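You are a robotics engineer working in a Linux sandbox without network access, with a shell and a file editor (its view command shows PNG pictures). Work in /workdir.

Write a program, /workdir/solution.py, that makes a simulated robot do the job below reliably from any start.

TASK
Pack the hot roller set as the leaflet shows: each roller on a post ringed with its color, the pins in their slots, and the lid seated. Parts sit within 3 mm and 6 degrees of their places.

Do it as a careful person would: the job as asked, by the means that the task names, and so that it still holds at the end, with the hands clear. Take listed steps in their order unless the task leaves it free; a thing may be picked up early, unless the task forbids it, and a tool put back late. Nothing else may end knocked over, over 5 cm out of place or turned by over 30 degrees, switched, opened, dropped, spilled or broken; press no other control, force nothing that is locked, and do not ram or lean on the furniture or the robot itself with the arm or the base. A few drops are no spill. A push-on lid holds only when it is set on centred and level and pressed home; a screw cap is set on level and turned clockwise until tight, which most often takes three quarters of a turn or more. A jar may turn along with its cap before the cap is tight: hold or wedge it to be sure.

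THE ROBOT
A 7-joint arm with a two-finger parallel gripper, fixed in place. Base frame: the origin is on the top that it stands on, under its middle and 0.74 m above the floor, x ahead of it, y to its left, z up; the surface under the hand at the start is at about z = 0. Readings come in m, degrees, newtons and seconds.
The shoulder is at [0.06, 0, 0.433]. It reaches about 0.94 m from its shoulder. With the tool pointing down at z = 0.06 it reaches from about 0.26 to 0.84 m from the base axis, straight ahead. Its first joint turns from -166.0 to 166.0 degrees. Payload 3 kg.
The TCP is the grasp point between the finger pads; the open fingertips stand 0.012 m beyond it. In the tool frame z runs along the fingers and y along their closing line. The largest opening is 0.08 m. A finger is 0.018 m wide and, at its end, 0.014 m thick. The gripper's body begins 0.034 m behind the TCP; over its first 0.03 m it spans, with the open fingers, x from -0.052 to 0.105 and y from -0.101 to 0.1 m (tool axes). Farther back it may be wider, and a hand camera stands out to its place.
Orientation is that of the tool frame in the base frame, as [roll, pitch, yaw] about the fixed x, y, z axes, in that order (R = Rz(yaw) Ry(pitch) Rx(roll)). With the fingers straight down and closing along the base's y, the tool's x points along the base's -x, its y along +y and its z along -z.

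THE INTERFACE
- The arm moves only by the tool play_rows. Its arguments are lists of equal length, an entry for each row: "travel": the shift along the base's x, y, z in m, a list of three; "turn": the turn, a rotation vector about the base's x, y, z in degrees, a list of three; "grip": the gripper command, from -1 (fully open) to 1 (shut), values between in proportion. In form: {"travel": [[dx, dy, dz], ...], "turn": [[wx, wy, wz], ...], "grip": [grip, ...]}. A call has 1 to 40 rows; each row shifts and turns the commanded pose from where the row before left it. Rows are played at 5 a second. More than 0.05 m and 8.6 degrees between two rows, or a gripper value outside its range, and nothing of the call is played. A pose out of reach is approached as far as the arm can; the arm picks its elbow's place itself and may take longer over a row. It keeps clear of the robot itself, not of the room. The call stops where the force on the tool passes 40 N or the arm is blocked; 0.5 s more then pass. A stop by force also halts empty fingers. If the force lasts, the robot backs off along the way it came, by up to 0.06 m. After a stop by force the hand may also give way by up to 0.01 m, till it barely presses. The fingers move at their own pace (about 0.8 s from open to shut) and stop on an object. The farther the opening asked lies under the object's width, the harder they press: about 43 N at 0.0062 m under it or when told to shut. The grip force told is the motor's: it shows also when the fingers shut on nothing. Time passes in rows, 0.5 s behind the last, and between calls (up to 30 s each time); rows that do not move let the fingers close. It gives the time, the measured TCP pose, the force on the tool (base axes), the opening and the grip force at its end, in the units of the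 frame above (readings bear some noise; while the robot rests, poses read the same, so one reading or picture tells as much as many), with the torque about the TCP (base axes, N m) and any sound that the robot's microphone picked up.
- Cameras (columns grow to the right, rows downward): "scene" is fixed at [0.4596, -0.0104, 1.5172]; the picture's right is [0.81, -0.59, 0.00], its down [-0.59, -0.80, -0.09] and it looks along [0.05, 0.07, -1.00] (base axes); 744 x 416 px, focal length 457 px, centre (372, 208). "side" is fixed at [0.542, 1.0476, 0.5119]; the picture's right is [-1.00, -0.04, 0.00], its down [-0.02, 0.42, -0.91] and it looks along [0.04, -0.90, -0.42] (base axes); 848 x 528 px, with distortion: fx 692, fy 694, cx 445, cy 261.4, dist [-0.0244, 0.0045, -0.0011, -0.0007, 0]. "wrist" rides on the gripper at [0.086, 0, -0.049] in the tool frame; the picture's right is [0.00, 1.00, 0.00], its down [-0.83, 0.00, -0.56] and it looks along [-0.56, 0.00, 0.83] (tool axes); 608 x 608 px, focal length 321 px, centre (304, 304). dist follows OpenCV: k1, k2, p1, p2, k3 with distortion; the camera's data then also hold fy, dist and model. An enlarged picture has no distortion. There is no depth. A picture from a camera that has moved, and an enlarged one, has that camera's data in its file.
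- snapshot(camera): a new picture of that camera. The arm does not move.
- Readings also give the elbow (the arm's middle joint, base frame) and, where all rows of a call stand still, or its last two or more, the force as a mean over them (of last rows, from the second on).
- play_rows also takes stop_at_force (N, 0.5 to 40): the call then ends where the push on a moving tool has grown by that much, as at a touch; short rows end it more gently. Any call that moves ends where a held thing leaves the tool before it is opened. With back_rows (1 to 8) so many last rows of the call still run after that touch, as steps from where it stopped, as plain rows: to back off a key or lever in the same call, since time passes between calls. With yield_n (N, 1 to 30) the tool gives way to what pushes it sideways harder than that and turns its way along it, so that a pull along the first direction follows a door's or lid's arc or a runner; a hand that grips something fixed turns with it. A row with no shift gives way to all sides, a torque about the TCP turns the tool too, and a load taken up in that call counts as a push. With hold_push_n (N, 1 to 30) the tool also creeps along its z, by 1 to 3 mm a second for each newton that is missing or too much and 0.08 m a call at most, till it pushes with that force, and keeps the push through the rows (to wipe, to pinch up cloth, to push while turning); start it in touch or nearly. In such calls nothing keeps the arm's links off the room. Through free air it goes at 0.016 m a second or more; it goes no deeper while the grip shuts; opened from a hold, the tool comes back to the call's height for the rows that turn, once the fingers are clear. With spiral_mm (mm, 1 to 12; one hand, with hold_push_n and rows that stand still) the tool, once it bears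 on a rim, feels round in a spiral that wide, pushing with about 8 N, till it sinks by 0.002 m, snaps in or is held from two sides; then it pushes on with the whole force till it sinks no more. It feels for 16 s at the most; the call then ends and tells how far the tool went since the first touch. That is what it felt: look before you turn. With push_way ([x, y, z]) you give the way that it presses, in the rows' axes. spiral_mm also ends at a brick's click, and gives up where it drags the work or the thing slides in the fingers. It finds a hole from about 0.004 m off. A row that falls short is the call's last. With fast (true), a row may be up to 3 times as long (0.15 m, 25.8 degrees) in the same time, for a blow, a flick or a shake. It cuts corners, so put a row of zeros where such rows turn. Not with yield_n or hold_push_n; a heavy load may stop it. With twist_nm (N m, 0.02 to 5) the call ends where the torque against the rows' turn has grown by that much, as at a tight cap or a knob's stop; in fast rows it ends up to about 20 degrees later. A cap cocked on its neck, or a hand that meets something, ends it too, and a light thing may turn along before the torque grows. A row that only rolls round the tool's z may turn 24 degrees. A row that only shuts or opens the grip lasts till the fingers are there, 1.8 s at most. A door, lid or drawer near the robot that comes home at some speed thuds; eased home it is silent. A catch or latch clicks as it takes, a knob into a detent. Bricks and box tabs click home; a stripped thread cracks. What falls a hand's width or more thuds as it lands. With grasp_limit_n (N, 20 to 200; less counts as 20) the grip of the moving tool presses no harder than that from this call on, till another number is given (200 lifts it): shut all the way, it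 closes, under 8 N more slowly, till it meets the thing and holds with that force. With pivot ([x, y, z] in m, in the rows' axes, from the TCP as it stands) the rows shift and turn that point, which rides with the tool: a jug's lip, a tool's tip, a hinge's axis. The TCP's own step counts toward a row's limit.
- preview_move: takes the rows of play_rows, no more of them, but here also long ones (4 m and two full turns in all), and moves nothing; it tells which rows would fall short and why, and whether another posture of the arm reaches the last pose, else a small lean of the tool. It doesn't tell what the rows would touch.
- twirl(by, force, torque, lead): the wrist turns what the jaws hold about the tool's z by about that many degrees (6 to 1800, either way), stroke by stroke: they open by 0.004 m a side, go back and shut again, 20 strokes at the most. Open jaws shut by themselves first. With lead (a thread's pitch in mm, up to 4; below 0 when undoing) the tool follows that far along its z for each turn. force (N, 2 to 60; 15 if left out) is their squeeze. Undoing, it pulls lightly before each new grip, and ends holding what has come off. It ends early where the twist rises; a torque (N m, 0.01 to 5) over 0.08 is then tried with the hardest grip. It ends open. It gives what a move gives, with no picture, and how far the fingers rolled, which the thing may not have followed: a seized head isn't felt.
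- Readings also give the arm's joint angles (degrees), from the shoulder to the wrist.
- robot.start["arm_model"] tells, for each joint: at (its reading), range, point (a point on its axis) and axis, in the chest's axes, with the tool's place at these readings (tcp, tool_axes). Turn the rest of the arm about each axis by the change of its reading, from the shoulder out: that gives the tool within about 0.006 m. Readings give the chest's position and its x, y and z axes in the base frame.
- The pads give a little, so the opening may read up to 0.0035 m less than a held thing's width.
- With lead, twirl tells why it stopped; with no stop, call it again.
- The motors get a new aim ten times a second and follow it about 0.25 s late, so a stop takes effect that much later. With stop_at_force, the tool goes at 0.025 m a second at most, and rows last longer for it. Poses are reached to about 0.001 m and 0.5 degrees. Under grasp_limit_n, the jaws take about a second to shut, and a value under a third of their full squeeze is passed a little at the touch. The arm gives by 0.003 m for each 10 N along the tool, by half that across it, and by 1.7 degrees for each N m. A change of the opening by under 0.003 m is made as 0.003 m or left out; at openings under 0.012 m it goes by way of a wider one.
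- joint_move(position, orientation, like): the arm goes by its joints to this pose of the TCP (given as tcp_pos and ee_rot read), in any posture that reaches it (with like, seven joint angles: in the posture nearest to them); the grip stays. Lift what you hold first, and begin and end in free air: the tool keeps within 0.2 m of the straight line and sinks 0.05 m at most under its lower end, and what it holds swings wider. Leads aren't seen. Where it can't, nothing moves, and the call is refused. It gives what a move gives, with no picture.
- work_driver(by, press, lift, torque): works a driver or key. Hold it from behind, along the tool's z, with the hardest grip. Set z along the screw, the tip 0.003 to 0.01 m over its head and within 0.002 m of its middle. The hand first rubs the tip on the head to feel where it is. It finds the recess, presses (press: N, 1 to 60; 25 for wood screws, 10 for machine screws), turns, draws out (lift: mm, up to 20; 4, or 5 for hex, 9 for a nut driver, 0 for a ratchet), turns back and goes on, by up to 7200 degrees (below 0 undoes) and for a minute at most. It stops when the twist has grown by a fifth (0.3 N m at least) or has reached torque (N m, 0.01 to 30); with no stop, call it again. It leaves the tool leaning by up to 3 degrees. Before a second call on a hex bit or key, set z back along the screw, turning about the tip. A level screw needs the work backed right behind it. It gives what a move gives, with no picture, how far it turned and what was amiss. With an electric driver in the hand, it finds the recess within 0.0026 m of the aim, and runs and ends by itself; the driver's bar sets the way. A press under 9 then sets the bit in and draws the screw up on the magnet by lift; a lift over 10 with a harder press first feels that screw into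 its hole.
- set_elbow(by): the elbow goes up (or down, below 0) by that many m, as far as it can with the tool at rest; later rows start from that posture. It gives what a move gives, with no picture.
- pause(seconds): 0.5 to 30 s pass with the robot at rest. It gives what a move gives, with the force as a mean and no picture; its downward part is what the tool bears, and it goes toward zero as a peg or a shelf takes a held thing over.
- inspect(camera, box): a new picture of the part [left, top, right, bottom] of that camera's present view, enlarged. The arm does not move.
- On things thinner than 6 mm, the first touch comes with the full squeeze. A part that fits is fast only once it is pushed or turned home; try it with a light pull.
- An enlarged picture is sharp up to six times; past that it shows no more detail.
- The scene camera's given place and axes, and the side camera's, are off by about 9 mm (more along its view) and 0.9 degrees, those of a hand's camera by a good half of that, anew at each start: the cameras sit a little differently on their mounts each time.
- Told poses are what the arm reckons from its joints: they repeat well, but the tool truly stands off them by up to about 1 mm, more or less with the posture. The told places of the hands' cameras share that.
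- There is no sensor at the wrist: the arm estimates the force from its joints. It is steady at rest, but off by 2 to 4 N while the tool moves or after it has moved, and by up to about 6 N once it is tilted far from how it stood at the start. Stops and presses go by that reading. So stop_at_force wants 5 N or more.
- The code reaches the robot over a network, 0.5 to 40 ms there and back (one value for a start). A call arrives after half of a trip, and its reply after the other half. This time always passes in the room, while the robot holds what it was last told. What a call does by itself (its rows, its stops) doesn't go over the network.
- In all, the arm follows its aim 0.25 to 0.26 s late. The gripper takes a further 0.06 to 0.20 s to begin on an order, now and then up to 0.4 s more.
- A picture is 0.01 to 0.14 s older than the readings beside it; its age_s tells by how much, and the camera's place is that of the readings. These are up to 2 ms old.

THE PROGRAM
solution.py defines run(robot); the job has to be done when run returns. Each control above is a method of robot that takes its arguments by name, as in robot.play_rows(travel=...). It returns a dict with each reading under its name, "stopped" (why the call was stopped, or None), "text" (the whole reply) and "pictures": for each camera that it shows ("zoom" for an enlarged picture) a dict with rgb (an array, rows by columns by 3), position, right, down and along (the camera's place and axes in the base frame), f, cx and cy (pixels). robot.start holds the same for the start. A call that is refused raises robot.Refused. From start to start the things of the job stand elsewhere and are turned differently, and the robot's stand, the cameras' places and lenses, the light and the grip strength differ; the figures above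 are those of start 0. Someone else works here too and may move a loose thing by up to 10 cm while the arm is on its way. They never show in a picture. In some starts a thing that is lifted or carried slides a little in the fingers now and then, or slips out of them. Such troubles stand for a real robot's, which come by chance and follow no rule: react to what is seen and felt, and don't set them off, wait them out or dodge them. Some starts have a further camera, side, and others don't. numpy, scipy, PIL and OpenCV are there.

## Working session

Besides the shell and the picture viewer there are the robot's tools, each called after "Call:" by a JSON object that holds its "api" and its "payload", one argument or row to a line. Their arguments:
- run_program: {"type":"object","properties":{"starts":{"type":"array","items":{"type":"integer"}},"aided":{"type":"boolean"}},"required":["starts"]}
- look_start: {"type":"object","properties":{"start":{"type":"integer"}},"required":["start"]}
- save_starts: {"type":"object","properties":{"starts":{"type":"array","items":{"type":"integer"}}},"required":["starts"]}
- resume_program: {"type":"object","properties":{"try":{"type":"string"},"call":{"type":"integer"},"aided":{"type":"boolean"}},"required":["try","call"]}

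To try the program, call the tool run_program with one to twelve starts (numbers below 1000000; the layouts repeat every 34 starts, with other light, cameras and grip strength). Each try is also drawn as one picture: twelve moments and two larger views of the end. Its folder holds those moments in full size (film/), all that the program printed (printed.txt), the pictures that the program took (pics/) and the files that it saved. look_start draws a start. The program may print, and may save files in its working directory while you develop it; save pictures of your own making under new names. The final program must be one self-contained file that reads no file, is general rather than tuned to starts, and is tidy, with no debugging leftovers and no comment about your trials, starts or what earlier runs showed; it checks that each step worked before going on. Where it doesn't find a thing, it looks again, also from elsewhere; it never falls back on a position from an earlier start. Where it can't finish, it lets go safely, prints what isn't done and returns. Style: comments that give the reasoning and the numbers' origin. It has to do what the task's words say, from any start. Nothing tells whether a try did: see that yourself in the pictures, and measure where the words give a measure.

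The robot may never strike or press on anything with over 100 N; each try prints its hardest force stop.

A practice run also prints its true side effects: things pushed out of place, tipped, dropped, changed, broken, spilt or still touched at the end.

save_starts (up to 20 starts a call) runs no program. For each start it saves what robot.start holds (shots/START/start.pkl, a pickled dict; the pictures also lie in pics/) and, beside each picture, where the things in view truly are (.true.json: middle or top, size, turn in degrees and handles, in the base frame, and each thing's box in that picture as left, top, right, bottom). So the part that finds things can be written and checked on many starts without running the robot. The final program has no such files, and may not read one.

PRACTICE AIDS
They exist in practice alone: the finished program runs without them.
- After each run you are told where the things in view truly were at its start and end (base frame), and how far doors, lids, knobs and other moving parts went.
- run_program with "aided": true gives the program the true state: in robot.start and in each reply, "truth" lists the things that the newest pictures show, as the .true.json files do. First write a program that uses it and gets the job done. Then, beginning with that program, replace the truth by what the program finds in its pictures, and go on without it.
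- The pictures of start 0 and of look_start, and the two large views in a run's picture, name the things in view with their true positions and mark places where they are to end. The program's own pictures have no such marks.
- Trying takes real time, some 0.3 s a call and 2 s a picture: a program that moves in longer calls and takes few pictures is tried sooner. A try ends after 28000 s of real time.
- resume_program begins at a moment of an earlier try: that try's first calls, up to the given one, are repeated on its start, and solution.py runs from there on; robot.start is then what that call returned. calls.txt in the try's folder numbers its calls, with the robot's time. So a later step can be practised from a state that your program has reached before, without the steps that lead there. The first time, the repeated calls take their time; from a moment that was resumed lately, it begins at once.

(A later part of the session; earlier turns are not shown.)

View /workdir/pics/scenes0.png

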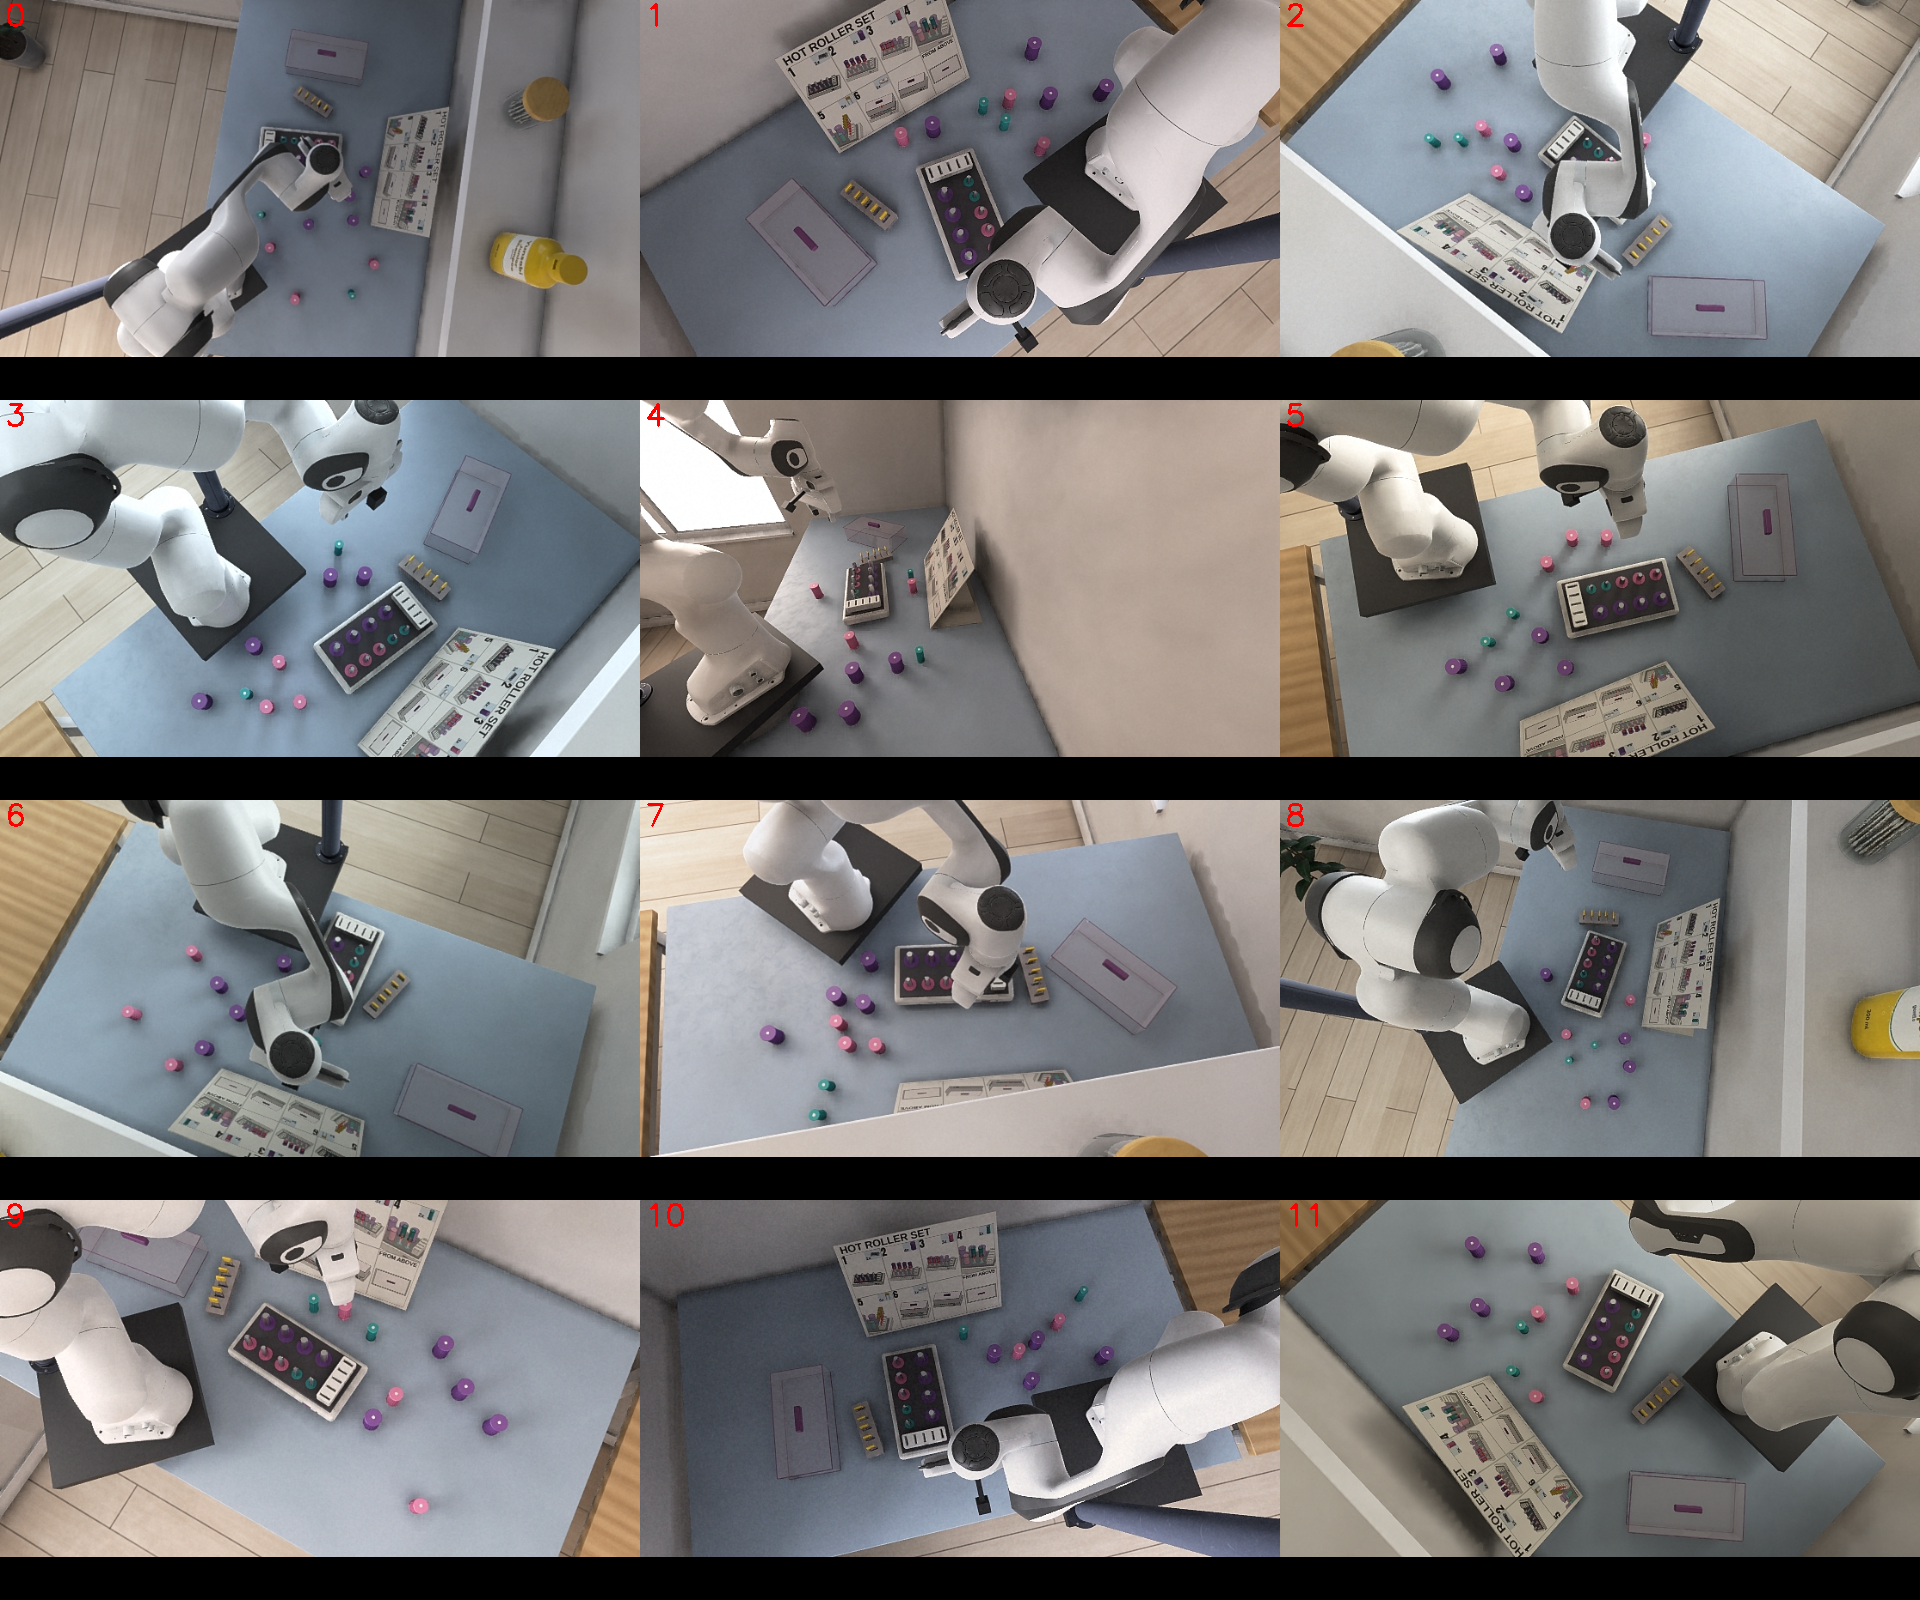

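View /workdir/pics/scenes1.png

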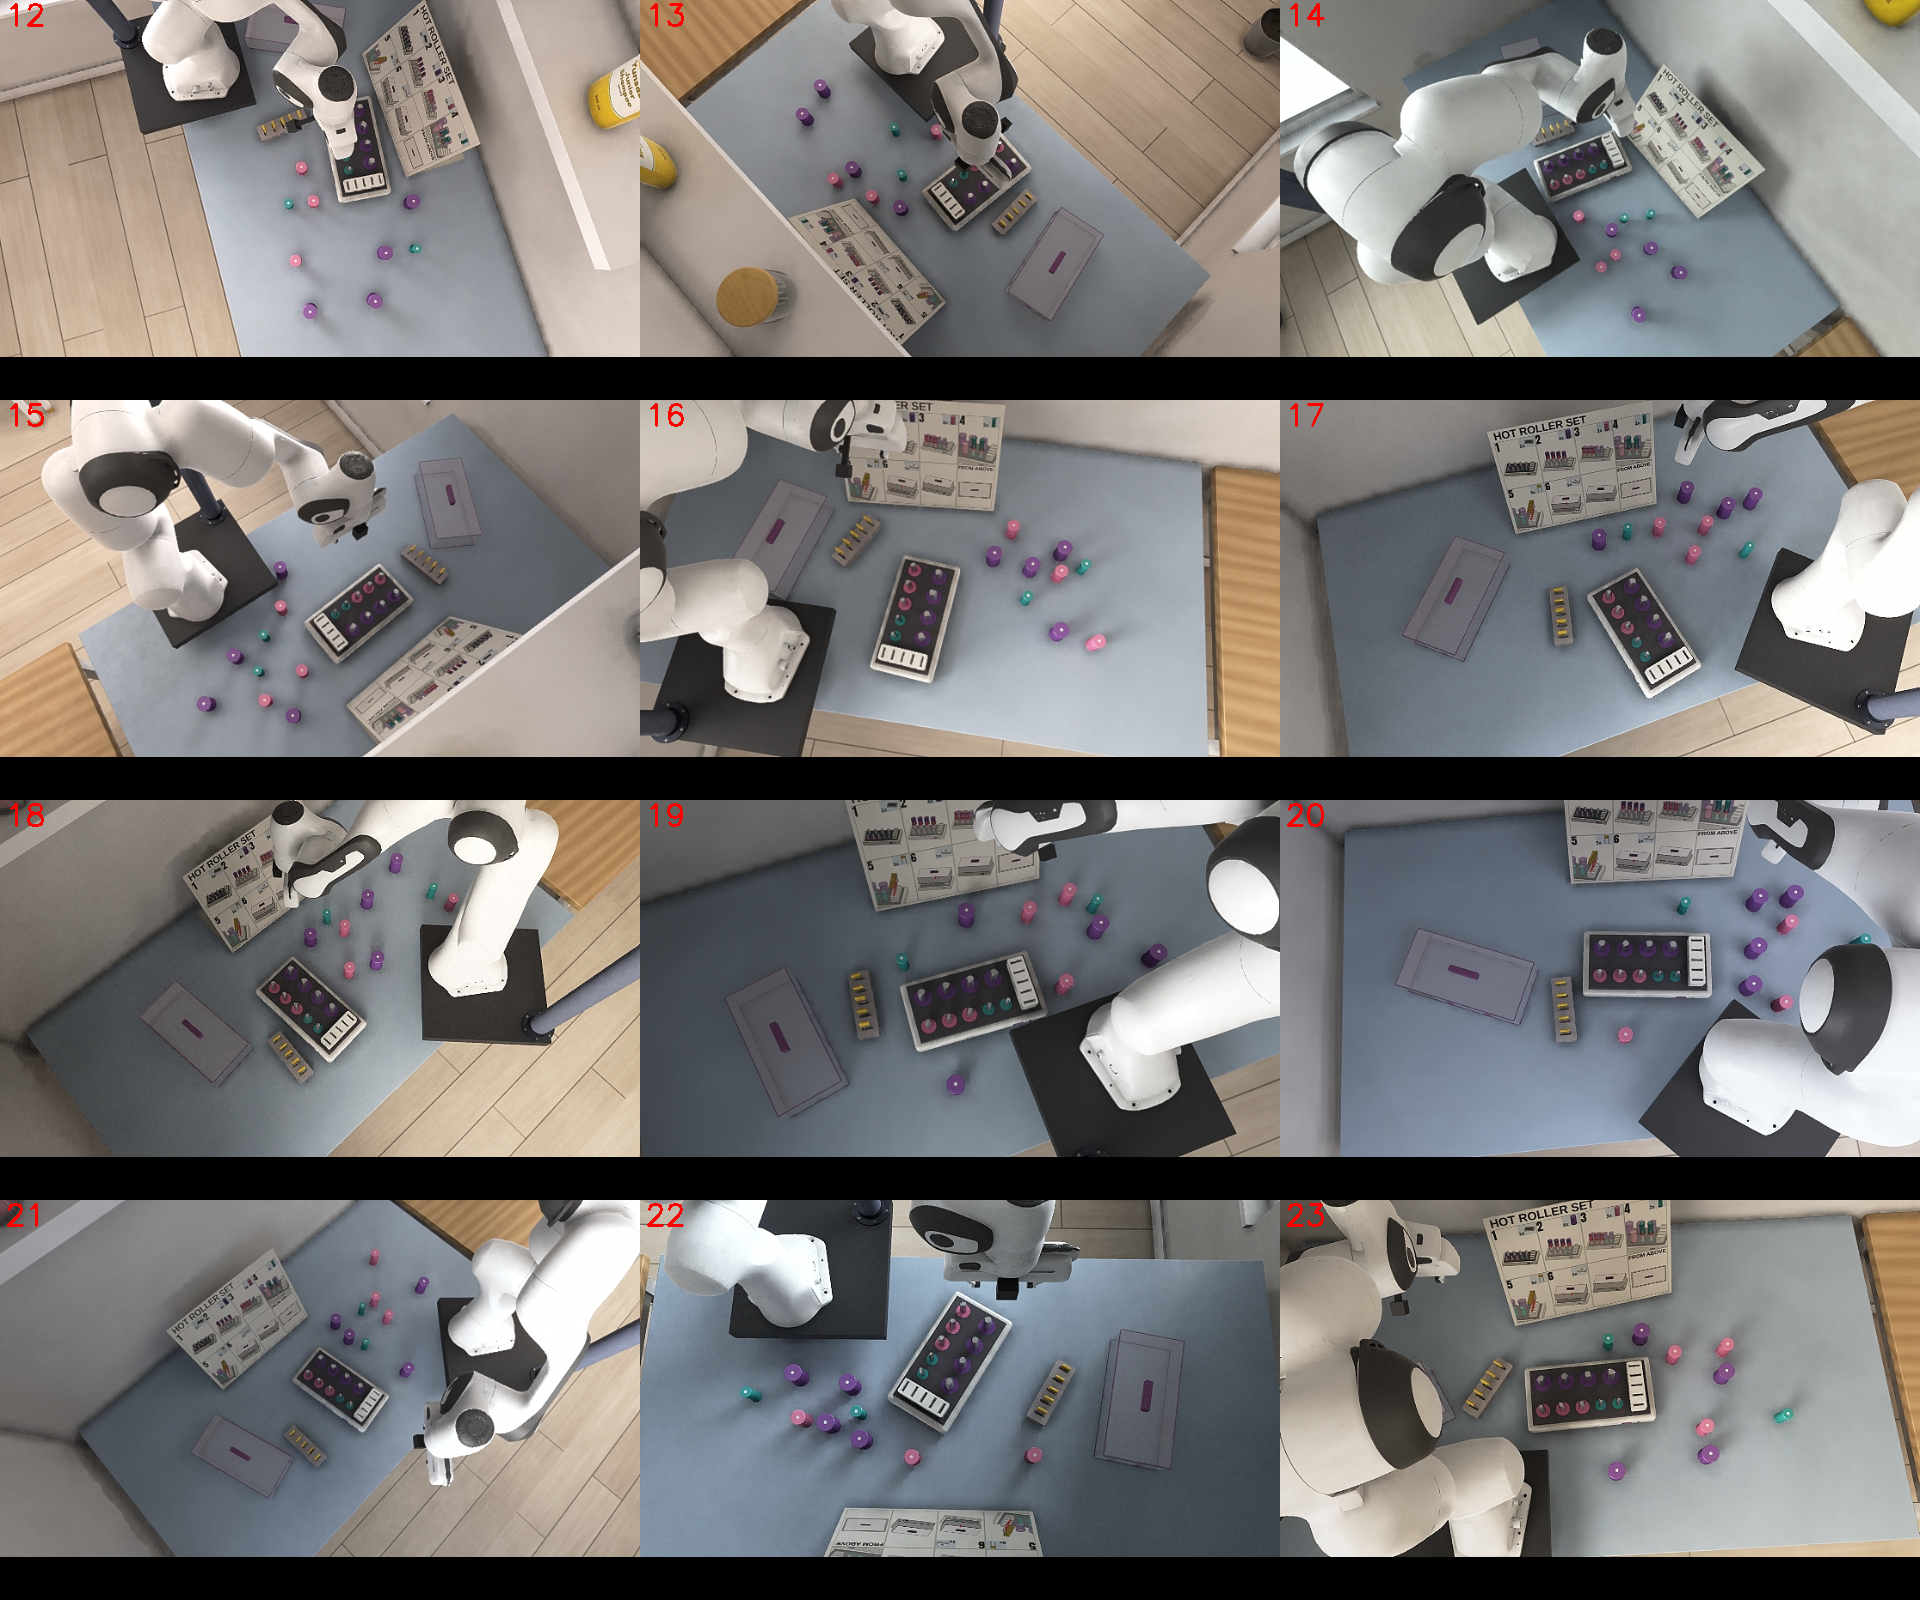

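View /workdir/pics/scenes2.png

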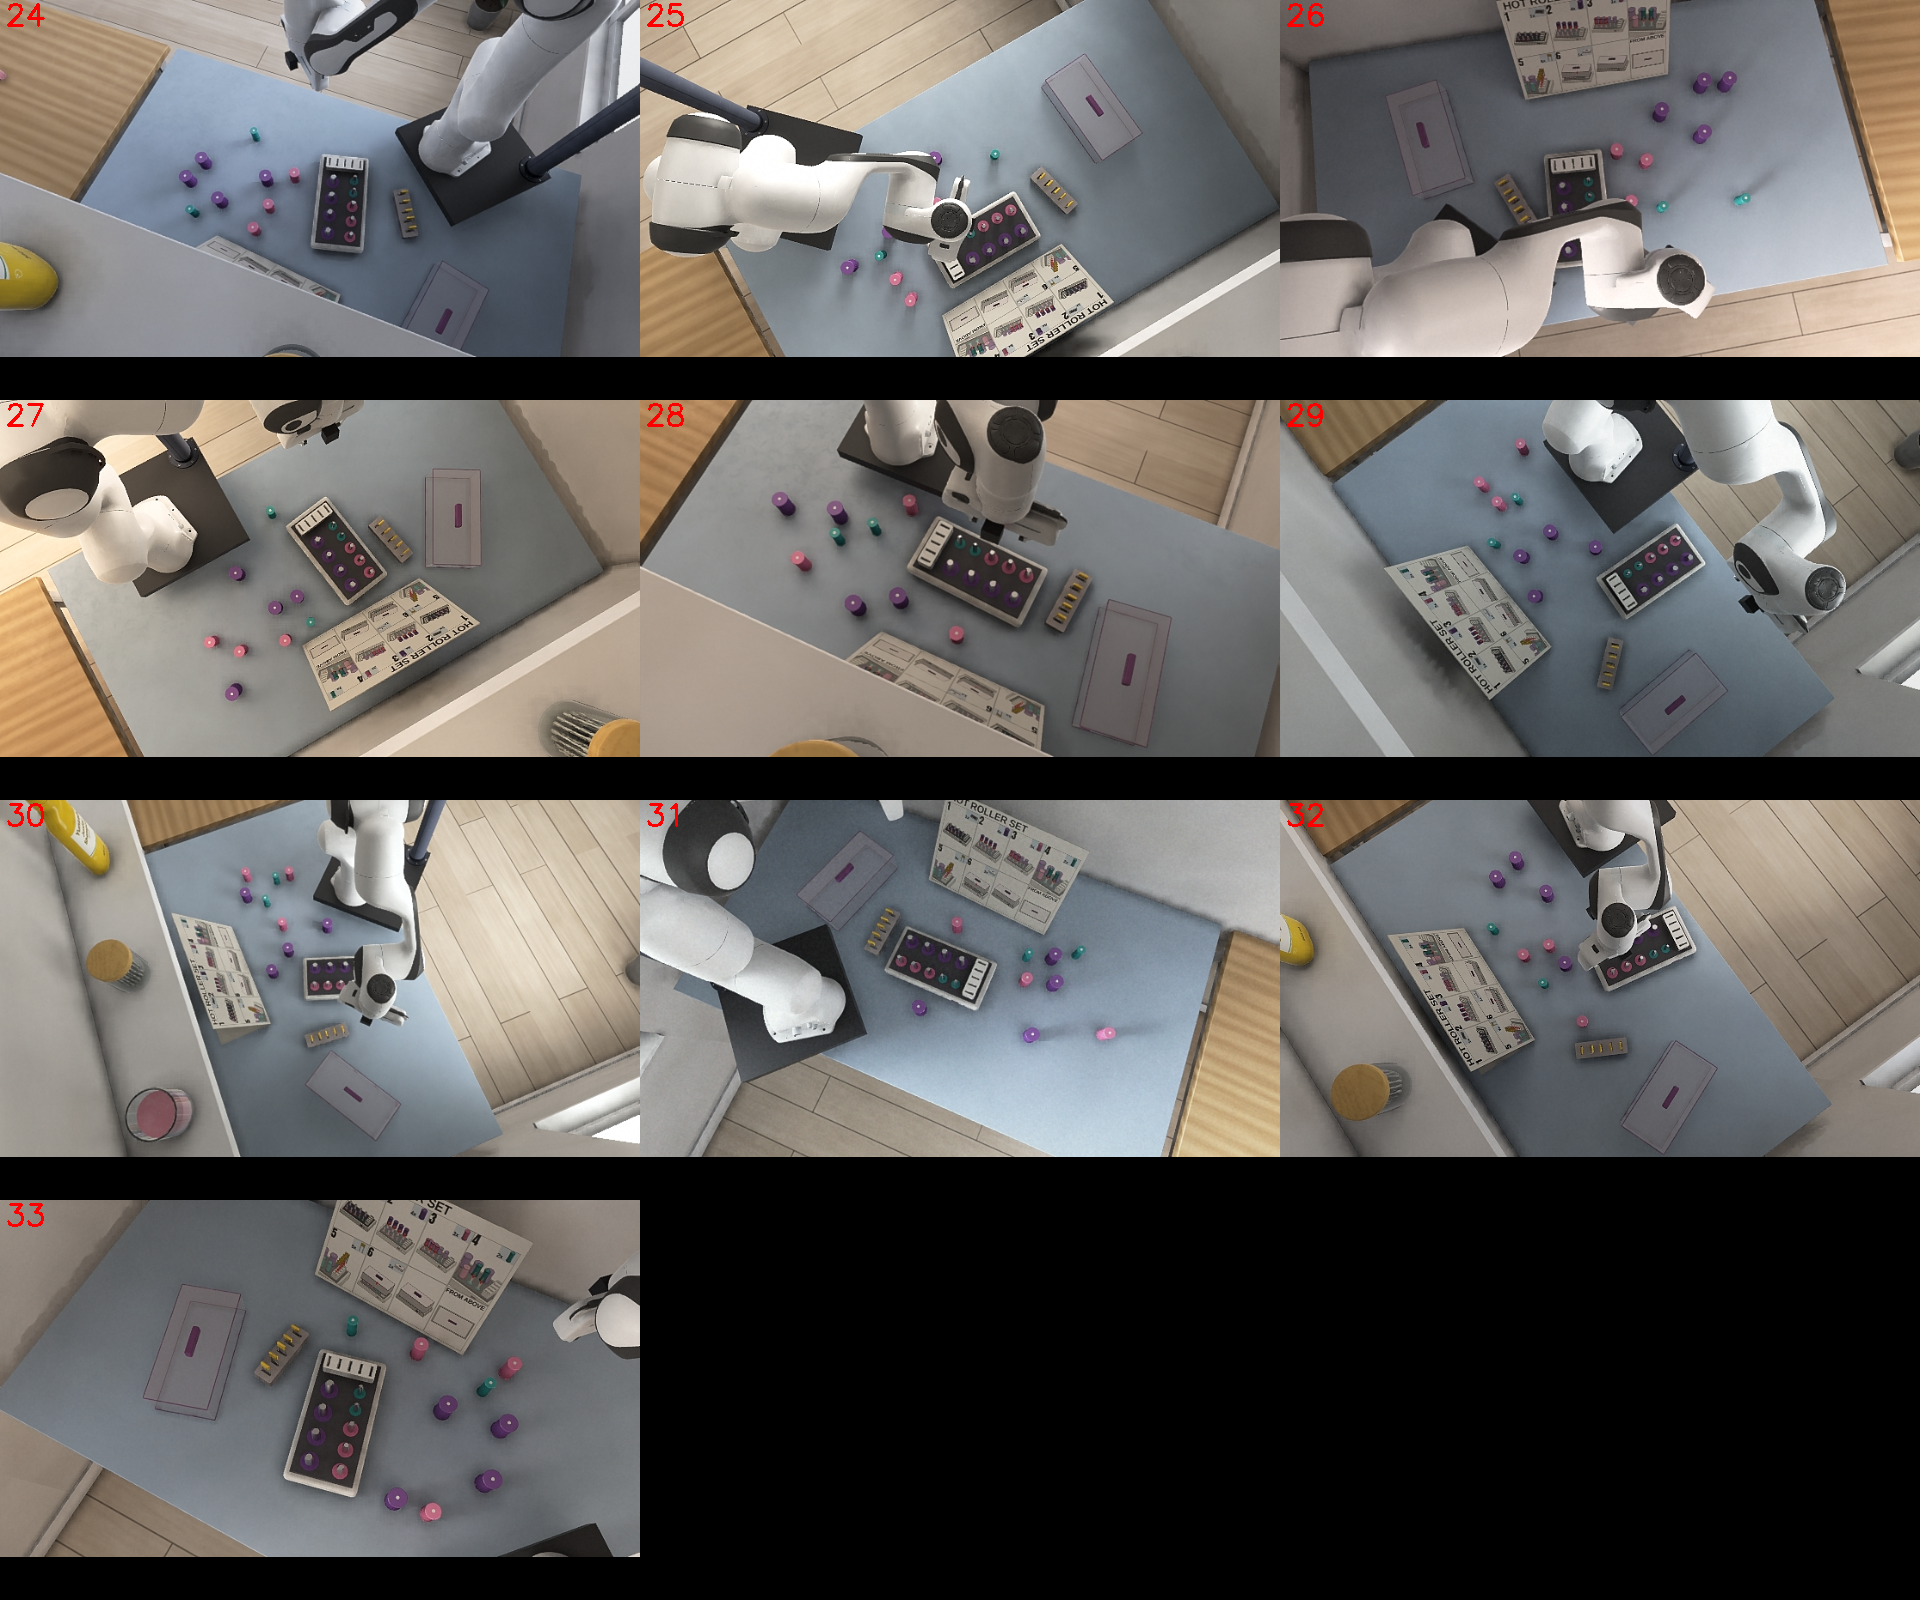

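```bash
cd /workdir; cat > lib0.py <<'E'
import numpy as np, pickle
from scipy.spatial.transform import Rotation as Rot
def down(yaw):
    # yaw: direction the camera looks toward (tool -x)
    return Rot.from_euler('z',yaw,degrees=True)*Rot.from_euler('xyz',[180,0,180],degrees=True)
class A:
    def __init__(s,robot):
        s.r=robot; s.last=robot.start; s.p=np.array(robot.start['tcp_pos']); s.R=Rot.from_euler('xyz',robot.start['ee_rot'],degrees=True); s.g=-1
    def go(s,p,R=None,g=None,step=0.04,**k):
        R=R or s.R
        if g is not None: s.g=g
        d=np.array(p)-s.p; w=(R*s.R.inv()).as_rotvec(degrees=True)
        n=int(max(1,np.ceil(np.linalg.norm(d)/step),np.ceil(np.linalg.norm(w)/8)))
        o=s.r.play_rows(travel=[list(d/n)]*n,turn=[list(w/n)]*n,grip=[s.g]*n,**k)
        s.p=np.array(p,float); s.R=R; s.last=o
        return o
E
cat lib0.py > solution.py; cat >> solution.py <<'E'
def run(robot):
    a=A(robot)
    print(robot.start.get('truth'))
    robot.inspect(camera='side',box=[190,80,460,300])
    o=a.go([0.53,0.2,0.30],down(0))
    print(o['text']); print(o.keys(), o['pictures'].keys())
    o=robot.snapshot(camera='wrist'); print(o['text']); print(o.keys())
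    o=a.go([0.53,0.2,0.18],down(48))
    robot.snapshot(camera='wrist')
    o=robot.inspect(camera='wrist',box=[200,50,400,250]); print(o['text']); print({k:(v if k!='rgb' else v.shape) for k,v in o['pictures']['zoom'].items()})
    o=a.go([0.68,0.33,0.16],down(20))
    robot.snapshot(camera='wrist')
    o=robot.inspect(camera='wrist',box=[200,150,400,350])
    o=a.go([0.68,0.33,0.16],down(-60))
    robot.snapshot(camera='wrist')
    o=robot.inspect(camera='wrist',box=[200,150,400,350])
    o=a.go([0.70,0.35,0.25],down(30))
    robot.snapshot(camera='wrist')
    o=a.go([0.55,-0.05,0.22],down(-40))
    robot.snapshot(camera='wrist')
    o=a.go([0.65,-0.1,0.30],down(-40))
    robot.snapshot(camera='wrist')
    print(robot.preview_move(travel=[[0.5,0,0]],turn=[[0,0,0]],grip=[-1]))
E
```

```text
(no output)
```

Call:
{"api": "run_program", "payload": {
  "starts": [0],
  "aided": true
}}

```text
start 0: the program ran to its end; ended at 15 s after 19 calls; force stops 0; side effects: none; picture: runs/003_start0/film.png
truly, at the start (base frame, m): roller heater middle [0.527, 0.205, 0.046], turned 138.0 degrees; jumbo roller middle [0.533, -0.122, 0.031], turned -173.0 degrees; jumbo roller middle [0.678, -0.003, 0.031], turned 80.0 degrees; jumbo roller middle [0.577, -0.043, 0.031], turned -25.0 degrees; jumbo roller middle [0.393, -0.036, 0.031], turned -174.0 degrees; large roller middle [0.501, -0.294, 0.031], turned -152.0 degrees; large roller middle [0.195, -0.226, 0.031], turned 10.0 degrees; large roller middle [0.23, -0.022, 0.031], turned -23.0 degrees; small roller middle [0.271, 0.096, 0.031], turned 64.0 degrees; small roller middle [0.37, -0.336, 0.031], turned 129.0 degrees; roller pin middle [0.66, 0.385, 0.035], turned -160.0 degrees;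 roller pin middle [0.67, 0.357, 0.035], turned -160.0 degrees; roller pin middle [0.68, 0.329, 0.035], turned -160.0 degrees; roller pin middle [0.69, 0.304, 0.035], turned -160.0 degrees; roller pin middle [0.7, 0.276, 0.035], turned -160.0 degrees; roller lid middle [0.817, 0.433, 0.051], turned 134.0 degrees
truly, at the end (base frame, m): roller heater middle [0.527, 0.205, 0.046], turned 138.0 degrees; jumbo roller middle [0.533, -0.122, 0.031], turned -173.0 degrees; jumbo roller middle [0.678, -0.003, 0.031], turned 80.0 degrees; jumbo roller middle [0.577, -0.043, 0.031], turned -25.0 degrees; jumbo roller middle [0.393, -0.036, 0.031], turned -174.0 degrees; large roller middle [0.501, -0.294, 0.031], turned -152.0 degrees; large roller middle [0.195, -0.226, 0.031], turned 10.0 degrees; large roller middle [0.23, -0.022, 0.031], turned -23.0 degrees; small roller middle [0.271, 0.096, 0.031], turned 64.0 degrees; small roller middle [0.37, -0.336, 0.031], turned 129.0 degrees; roller pin middle [0.66, 0.385, 0.035], turned -160.0 degrees; roller pin middle [0.67, 0.357, 0.035], turned -160.0 degrees; roller pin middle [0.68, 0.329, 0.035], turned -160.0 degrees; roller pin middle [0.69, 0.304, 0.035], turned -160.0 degrees; roller pin middle [0.7, 0.276, 0.035], turned -160.0 degrees; roller lid middle [0.817, 0.433, 0.051], turned 134.0 degrees
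clear posture reaches the last pose from here)', 'would fall short': 'row 1 (row 1: the arm is stretched; short by 0.293 m and 0.0 degrees; no clear posture reaches the last pose from here)', 'truth': [{'name': 'roller heater', 'centre': [0.527, 0.205, 0.046], 'size': [0.31, 0.16, 0.092], 'yaw': 138.0, 'tilt': 0, 'foot_top_z': [0.0, 0.092]}, {'name': 'jumbo roller', 'centre': [0.533, -0.122, 0.031], 'size': [0.04, 0.04, 0.062], 'yaw': -173.0, 'tilt': 0, 'foot_top_z': [0.0, 0.062]}, {'name': 'jumbo roller', 'centre': [0.678, -0.003, 0.031], 'size': [0.04, 0.04, 0.062], 'yaw': 80.0, 'tilt': 0, 'foot_top_z': [0.0, 0.062]}, {'name': 'jumbo roller', 'centre': [0.577, -0.043, 0.031], 'size': [0.04, 0.04, 0.062], 'yaw': -25.0, 'tilt': 0, 'foot_top_z': [0.0, 0.062]}, {'name': 'jumbo roller', 'centre': [0.393, -0.036, 0.031], 'size': [0.04, 0.04, 0.062], 'yaw': -174.0, 'tilt': 0, 'foot_top_z': [0.0, 0.062]}, {'name': 'large roller', 'centre': [0.501, -0.294, 0.031], 'size': [0.033, 0.033, 0.062], 'yaw': -152.0, 'tilt': 0, 'foot_top_z': [0.0, 0.062]}, {'name': 'large roller', 'centre': [0.195, -0.226, 0.031], 'size': [0.033, 0.033, 0.062], 'yaw': 10.0, 'tilt': 0, 'foot_top_z': [0.0, 0.062]}, {'name': 'large roller', 'centre': [0.23, -0.022, 0.031], 'size': [0.033, 0.033, 0.062], 'yaw': -23.0, 'tilt': 0, 'foot_top_z': [0.0, 0.062]}, {'name': 'small roller', 'centre': [0.271, 0.096, 0.031], 'size': [0.026, 0.026, 0.062], 'yaw': 64.0, 'tilt': 0, 'foot_top_z': [0.0, 0.062]}, {'name': 'small roller', 'centre': [0.37, -0.336, 0.031], 'size': [0.026, 0.026, 0.062], 'yaw': 129.0, 'tilt': 0, 'foot_top_z': [0.0, 0.062]}, {'name': 'roller pin', 'centre': [0.66, 0.385, 0.035], 'size': [0.023, 0.006, 0.062], 'yaw': -160.0, 'tilt': 3, 'foot_top_z': [0.004, 0.066]}, {'name': 'roller pin', 'centre':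 [0.67, 0.357, 0.035], 'size': [0.023, 0.006, 0.062], 'yaw': -160.0, 'tilt': 3, 'foot_top_z': [0.004, 0.066]}, {'name': 'roller pin', 'centre': [0.68, 0.329, 0.035], 'size': [0.023, 0.006, 0.062], 'yaw': -160.0, 'tilt': 3, 'foot_top_z': [0.004, 0.066]}, {'name': 'roller pin', 'centre': [0.69, 0.304, 0.035], 'size': [0.023, 0.006, 0.062], 'yaw': -160.0, 'tilt': 3, 'foot_top_z': [0.004, 0.066]}, {'name': 'roller pin', 'centre': [0.7, 0.276, 0.035], 'size': [0.023, 0.006, 0.062], 'yaw': -160.0, 'tilt': 3, 'foot_top_z': [0.004, 0.066]}, {'name': 'roller lid', 'centre': [0.817, 0.433, 0.051], 'size': [0.29, 0.144, 0.101], 'yaw': 134.0, 'tilt': 0, 'foot_top_z': [0.0, 0.101]}], 'pictures': {}}
```

```bash
cd /workdir; ls runs/003_start0 runs/003_start0/*/; cat runs/003_start0/calls.txt | cut -c1-200; tail -n +2 runs/003_start0/printed.txt | cut -c1-400
```

```text
runs/003_start0:
calls.txt
film
film.png
pics
printed.txt
solution.py

runs/003_start0/film/:
00_0s.png
01_0s.png
02_7s.png
03_7s.png
04_7s.png
05_7s.png
06_13s.png
07_13s.png
08_13s.png
09_13s.png
10_15s.png
11_15s.png

runs/003_start0/pics/:
000_scene.json
000_scene.png
000_side.json
000_side.png
000_wrist.json
000_wrist.png
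001_zoom.json
001_zoom.png
003_wrist.json
003_wrist.png
005_wrist.json
005_wrist.png
006_zoom.json
006_zoom.png
008_wrist.json
008_wrist.png
009_zoom.json
009_zoom.png
012_wrist.json
012_wrist.png
013_zoom.json
013_zoom.png
015_wrist.json
015_wrist.png
018_wrist.json
018_wrist.png
020_wrist.json
020_wrist.png
1 0.1 s inspect
2 1.4 s play_rows
3 1.4 s snapshot
4 3.3 s play_rows
5 3.3 s snapshot
6 3.3 s inspect
7 4.9 s play_rows
8 4.9 s snapshot
9 4.9 s inspect
10 7.4 s play_rows
11 7.4 s snapshot
12 7.5 s inspect
13 10.4 s play_rows
14 10.4 s snapshot
15 13.1 s play_rows
16 13.1 s snapshot
17 14.6 s play_rows
18 14.6 s snapshot
19 14.6 s preview_move
time_s: 1.4
tcp_pos: [0.5301, 0.2013, 0.3002]
ee_rot: [-179.9, 0.0, 180.0]
wrist_force: [2.2, -0.1, 0.6]
torque: [0.22, 0.11, -0.11]
finger_gap: 0.08
grip_force: 0.0
joint angles: [11.3, 4.8, 11.9, 134.0, -1.7, 41.4, 24.5]
elbow: [0.1611, 0.0378, 0.7411]
joints allow a turn about the tool's z of: [90.0, -230.0]
chest position: [-0.0001, 0.0001, 0.4329]
chest axes: [[1.0, 0.0, 0.0], [0.0, 1.0, 0.0], [0.0, 0.0, 1.0]]
dict_keys(['stopped', 'text', 'time_s', 'tcp_pos', 'ee_rot', 'wrist_force', 'torque', 'finger_gap', 'grip_force', 'joint angles', 'elbow', "joints allow a turn about the tool's z of", 'chest position', 'chest axes', 'truth', 'pictures']) dict_keys([])
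taken
dict_keys(['stopped', 'text', 'taken', 'truth', 'pictures'])
3.04 times; it has an f, cx and cy of its own
{'position': array([0.4711, 0.1363, 0.2288]), 'right': array([-0.7444,  0.6677,  0.0059]), 'down': array([0.554 , 0.6127, 0.5637]), 'along': array([ 0.3728,  0.423 , -0.8259]), 'f': 976.7, 'cx': 316.2, 'cy': 772.2, 'age_s': 0.099, 'rgb': (608, 608, 3)}
{'stopped': None, 'text': 'would fall short: row 1 (row 1: the arm is stretched; short by 0.293 m and 0.0 degrees; no clear posture reaches the last pose from here)', 'would fall short': 'row 1 (row 1: the arm is stretched; short by 0.293 m and 0.0 degrees; no clear posture reaches the last pose from here)', 'truth': [{'name': 'roller heater', 'centre': [0.527, 0.205, 0.046], 'size': [0.31, 0.16, 
```

View /workdir/runs/003_start0/pics/001_zoom.png

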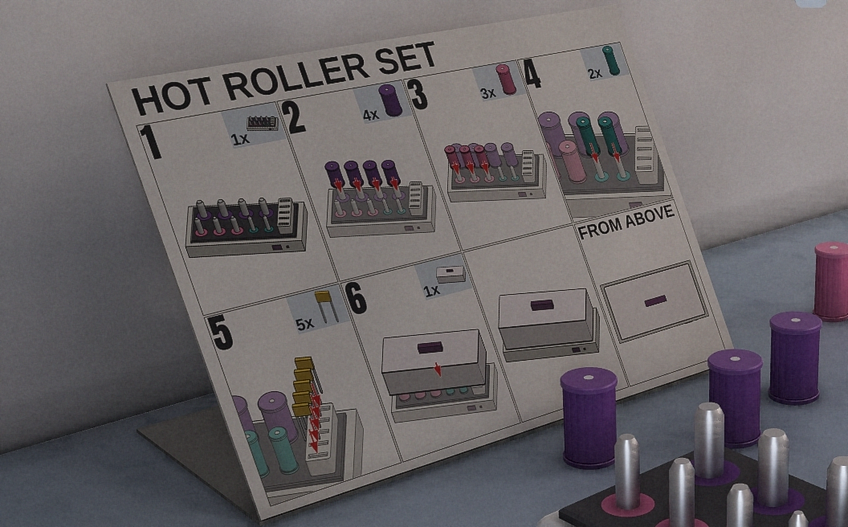

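```bash
cd /workdir; cat > mont.py <<'E'
import sys,cv2,numpy as np
def mont(files,out,cols=3,size=608):
    ims=[]
    for f in files:
        im=cv2.imread(f) if isinstance(f,str) else f
        s=size/max(im.shape[:2]); im=cv2.resize(im,None,fx=s,fy=s,interpolation=cv2.INTER_AREA if s<1 else cv2.INTER_CUBIC)
        c=np.zeros((size,size,3),np.uint8); c[:im.shape[0],:im.shape[1]]=im[:size,:size]
        if isinstance(f,str): cv2.putText(c,f.split('/')[-1][:-4],(3,15),0,0.5,(0,255,255),1)
        ims.append(c)
    while len(ims)%cols: ims.append(np.zeros_like(ims[0]))
    cv2.imwrite(out,np.vstack([np.hstack(ims[i:i+cols]) for i in range(0,len(ims),cols)]))
if __name__=='__main__':
    mont(sys.argv[4:],sys.argv[1],int(sys.argv[2]),int(sys.argv[3]))
E
P=runs/003_start0/pics; python3 mont.py pics/m.png 3 608 $P/003_wrist.png $P/005_wrist.png $P/006_zoom.png $P/008_wrist.png $P/009_zoom.png $P/012_wrist.png $P/013_zoom.png $P/015_wrist.png $P/018_wrist.png
```

```text
(no output)
```

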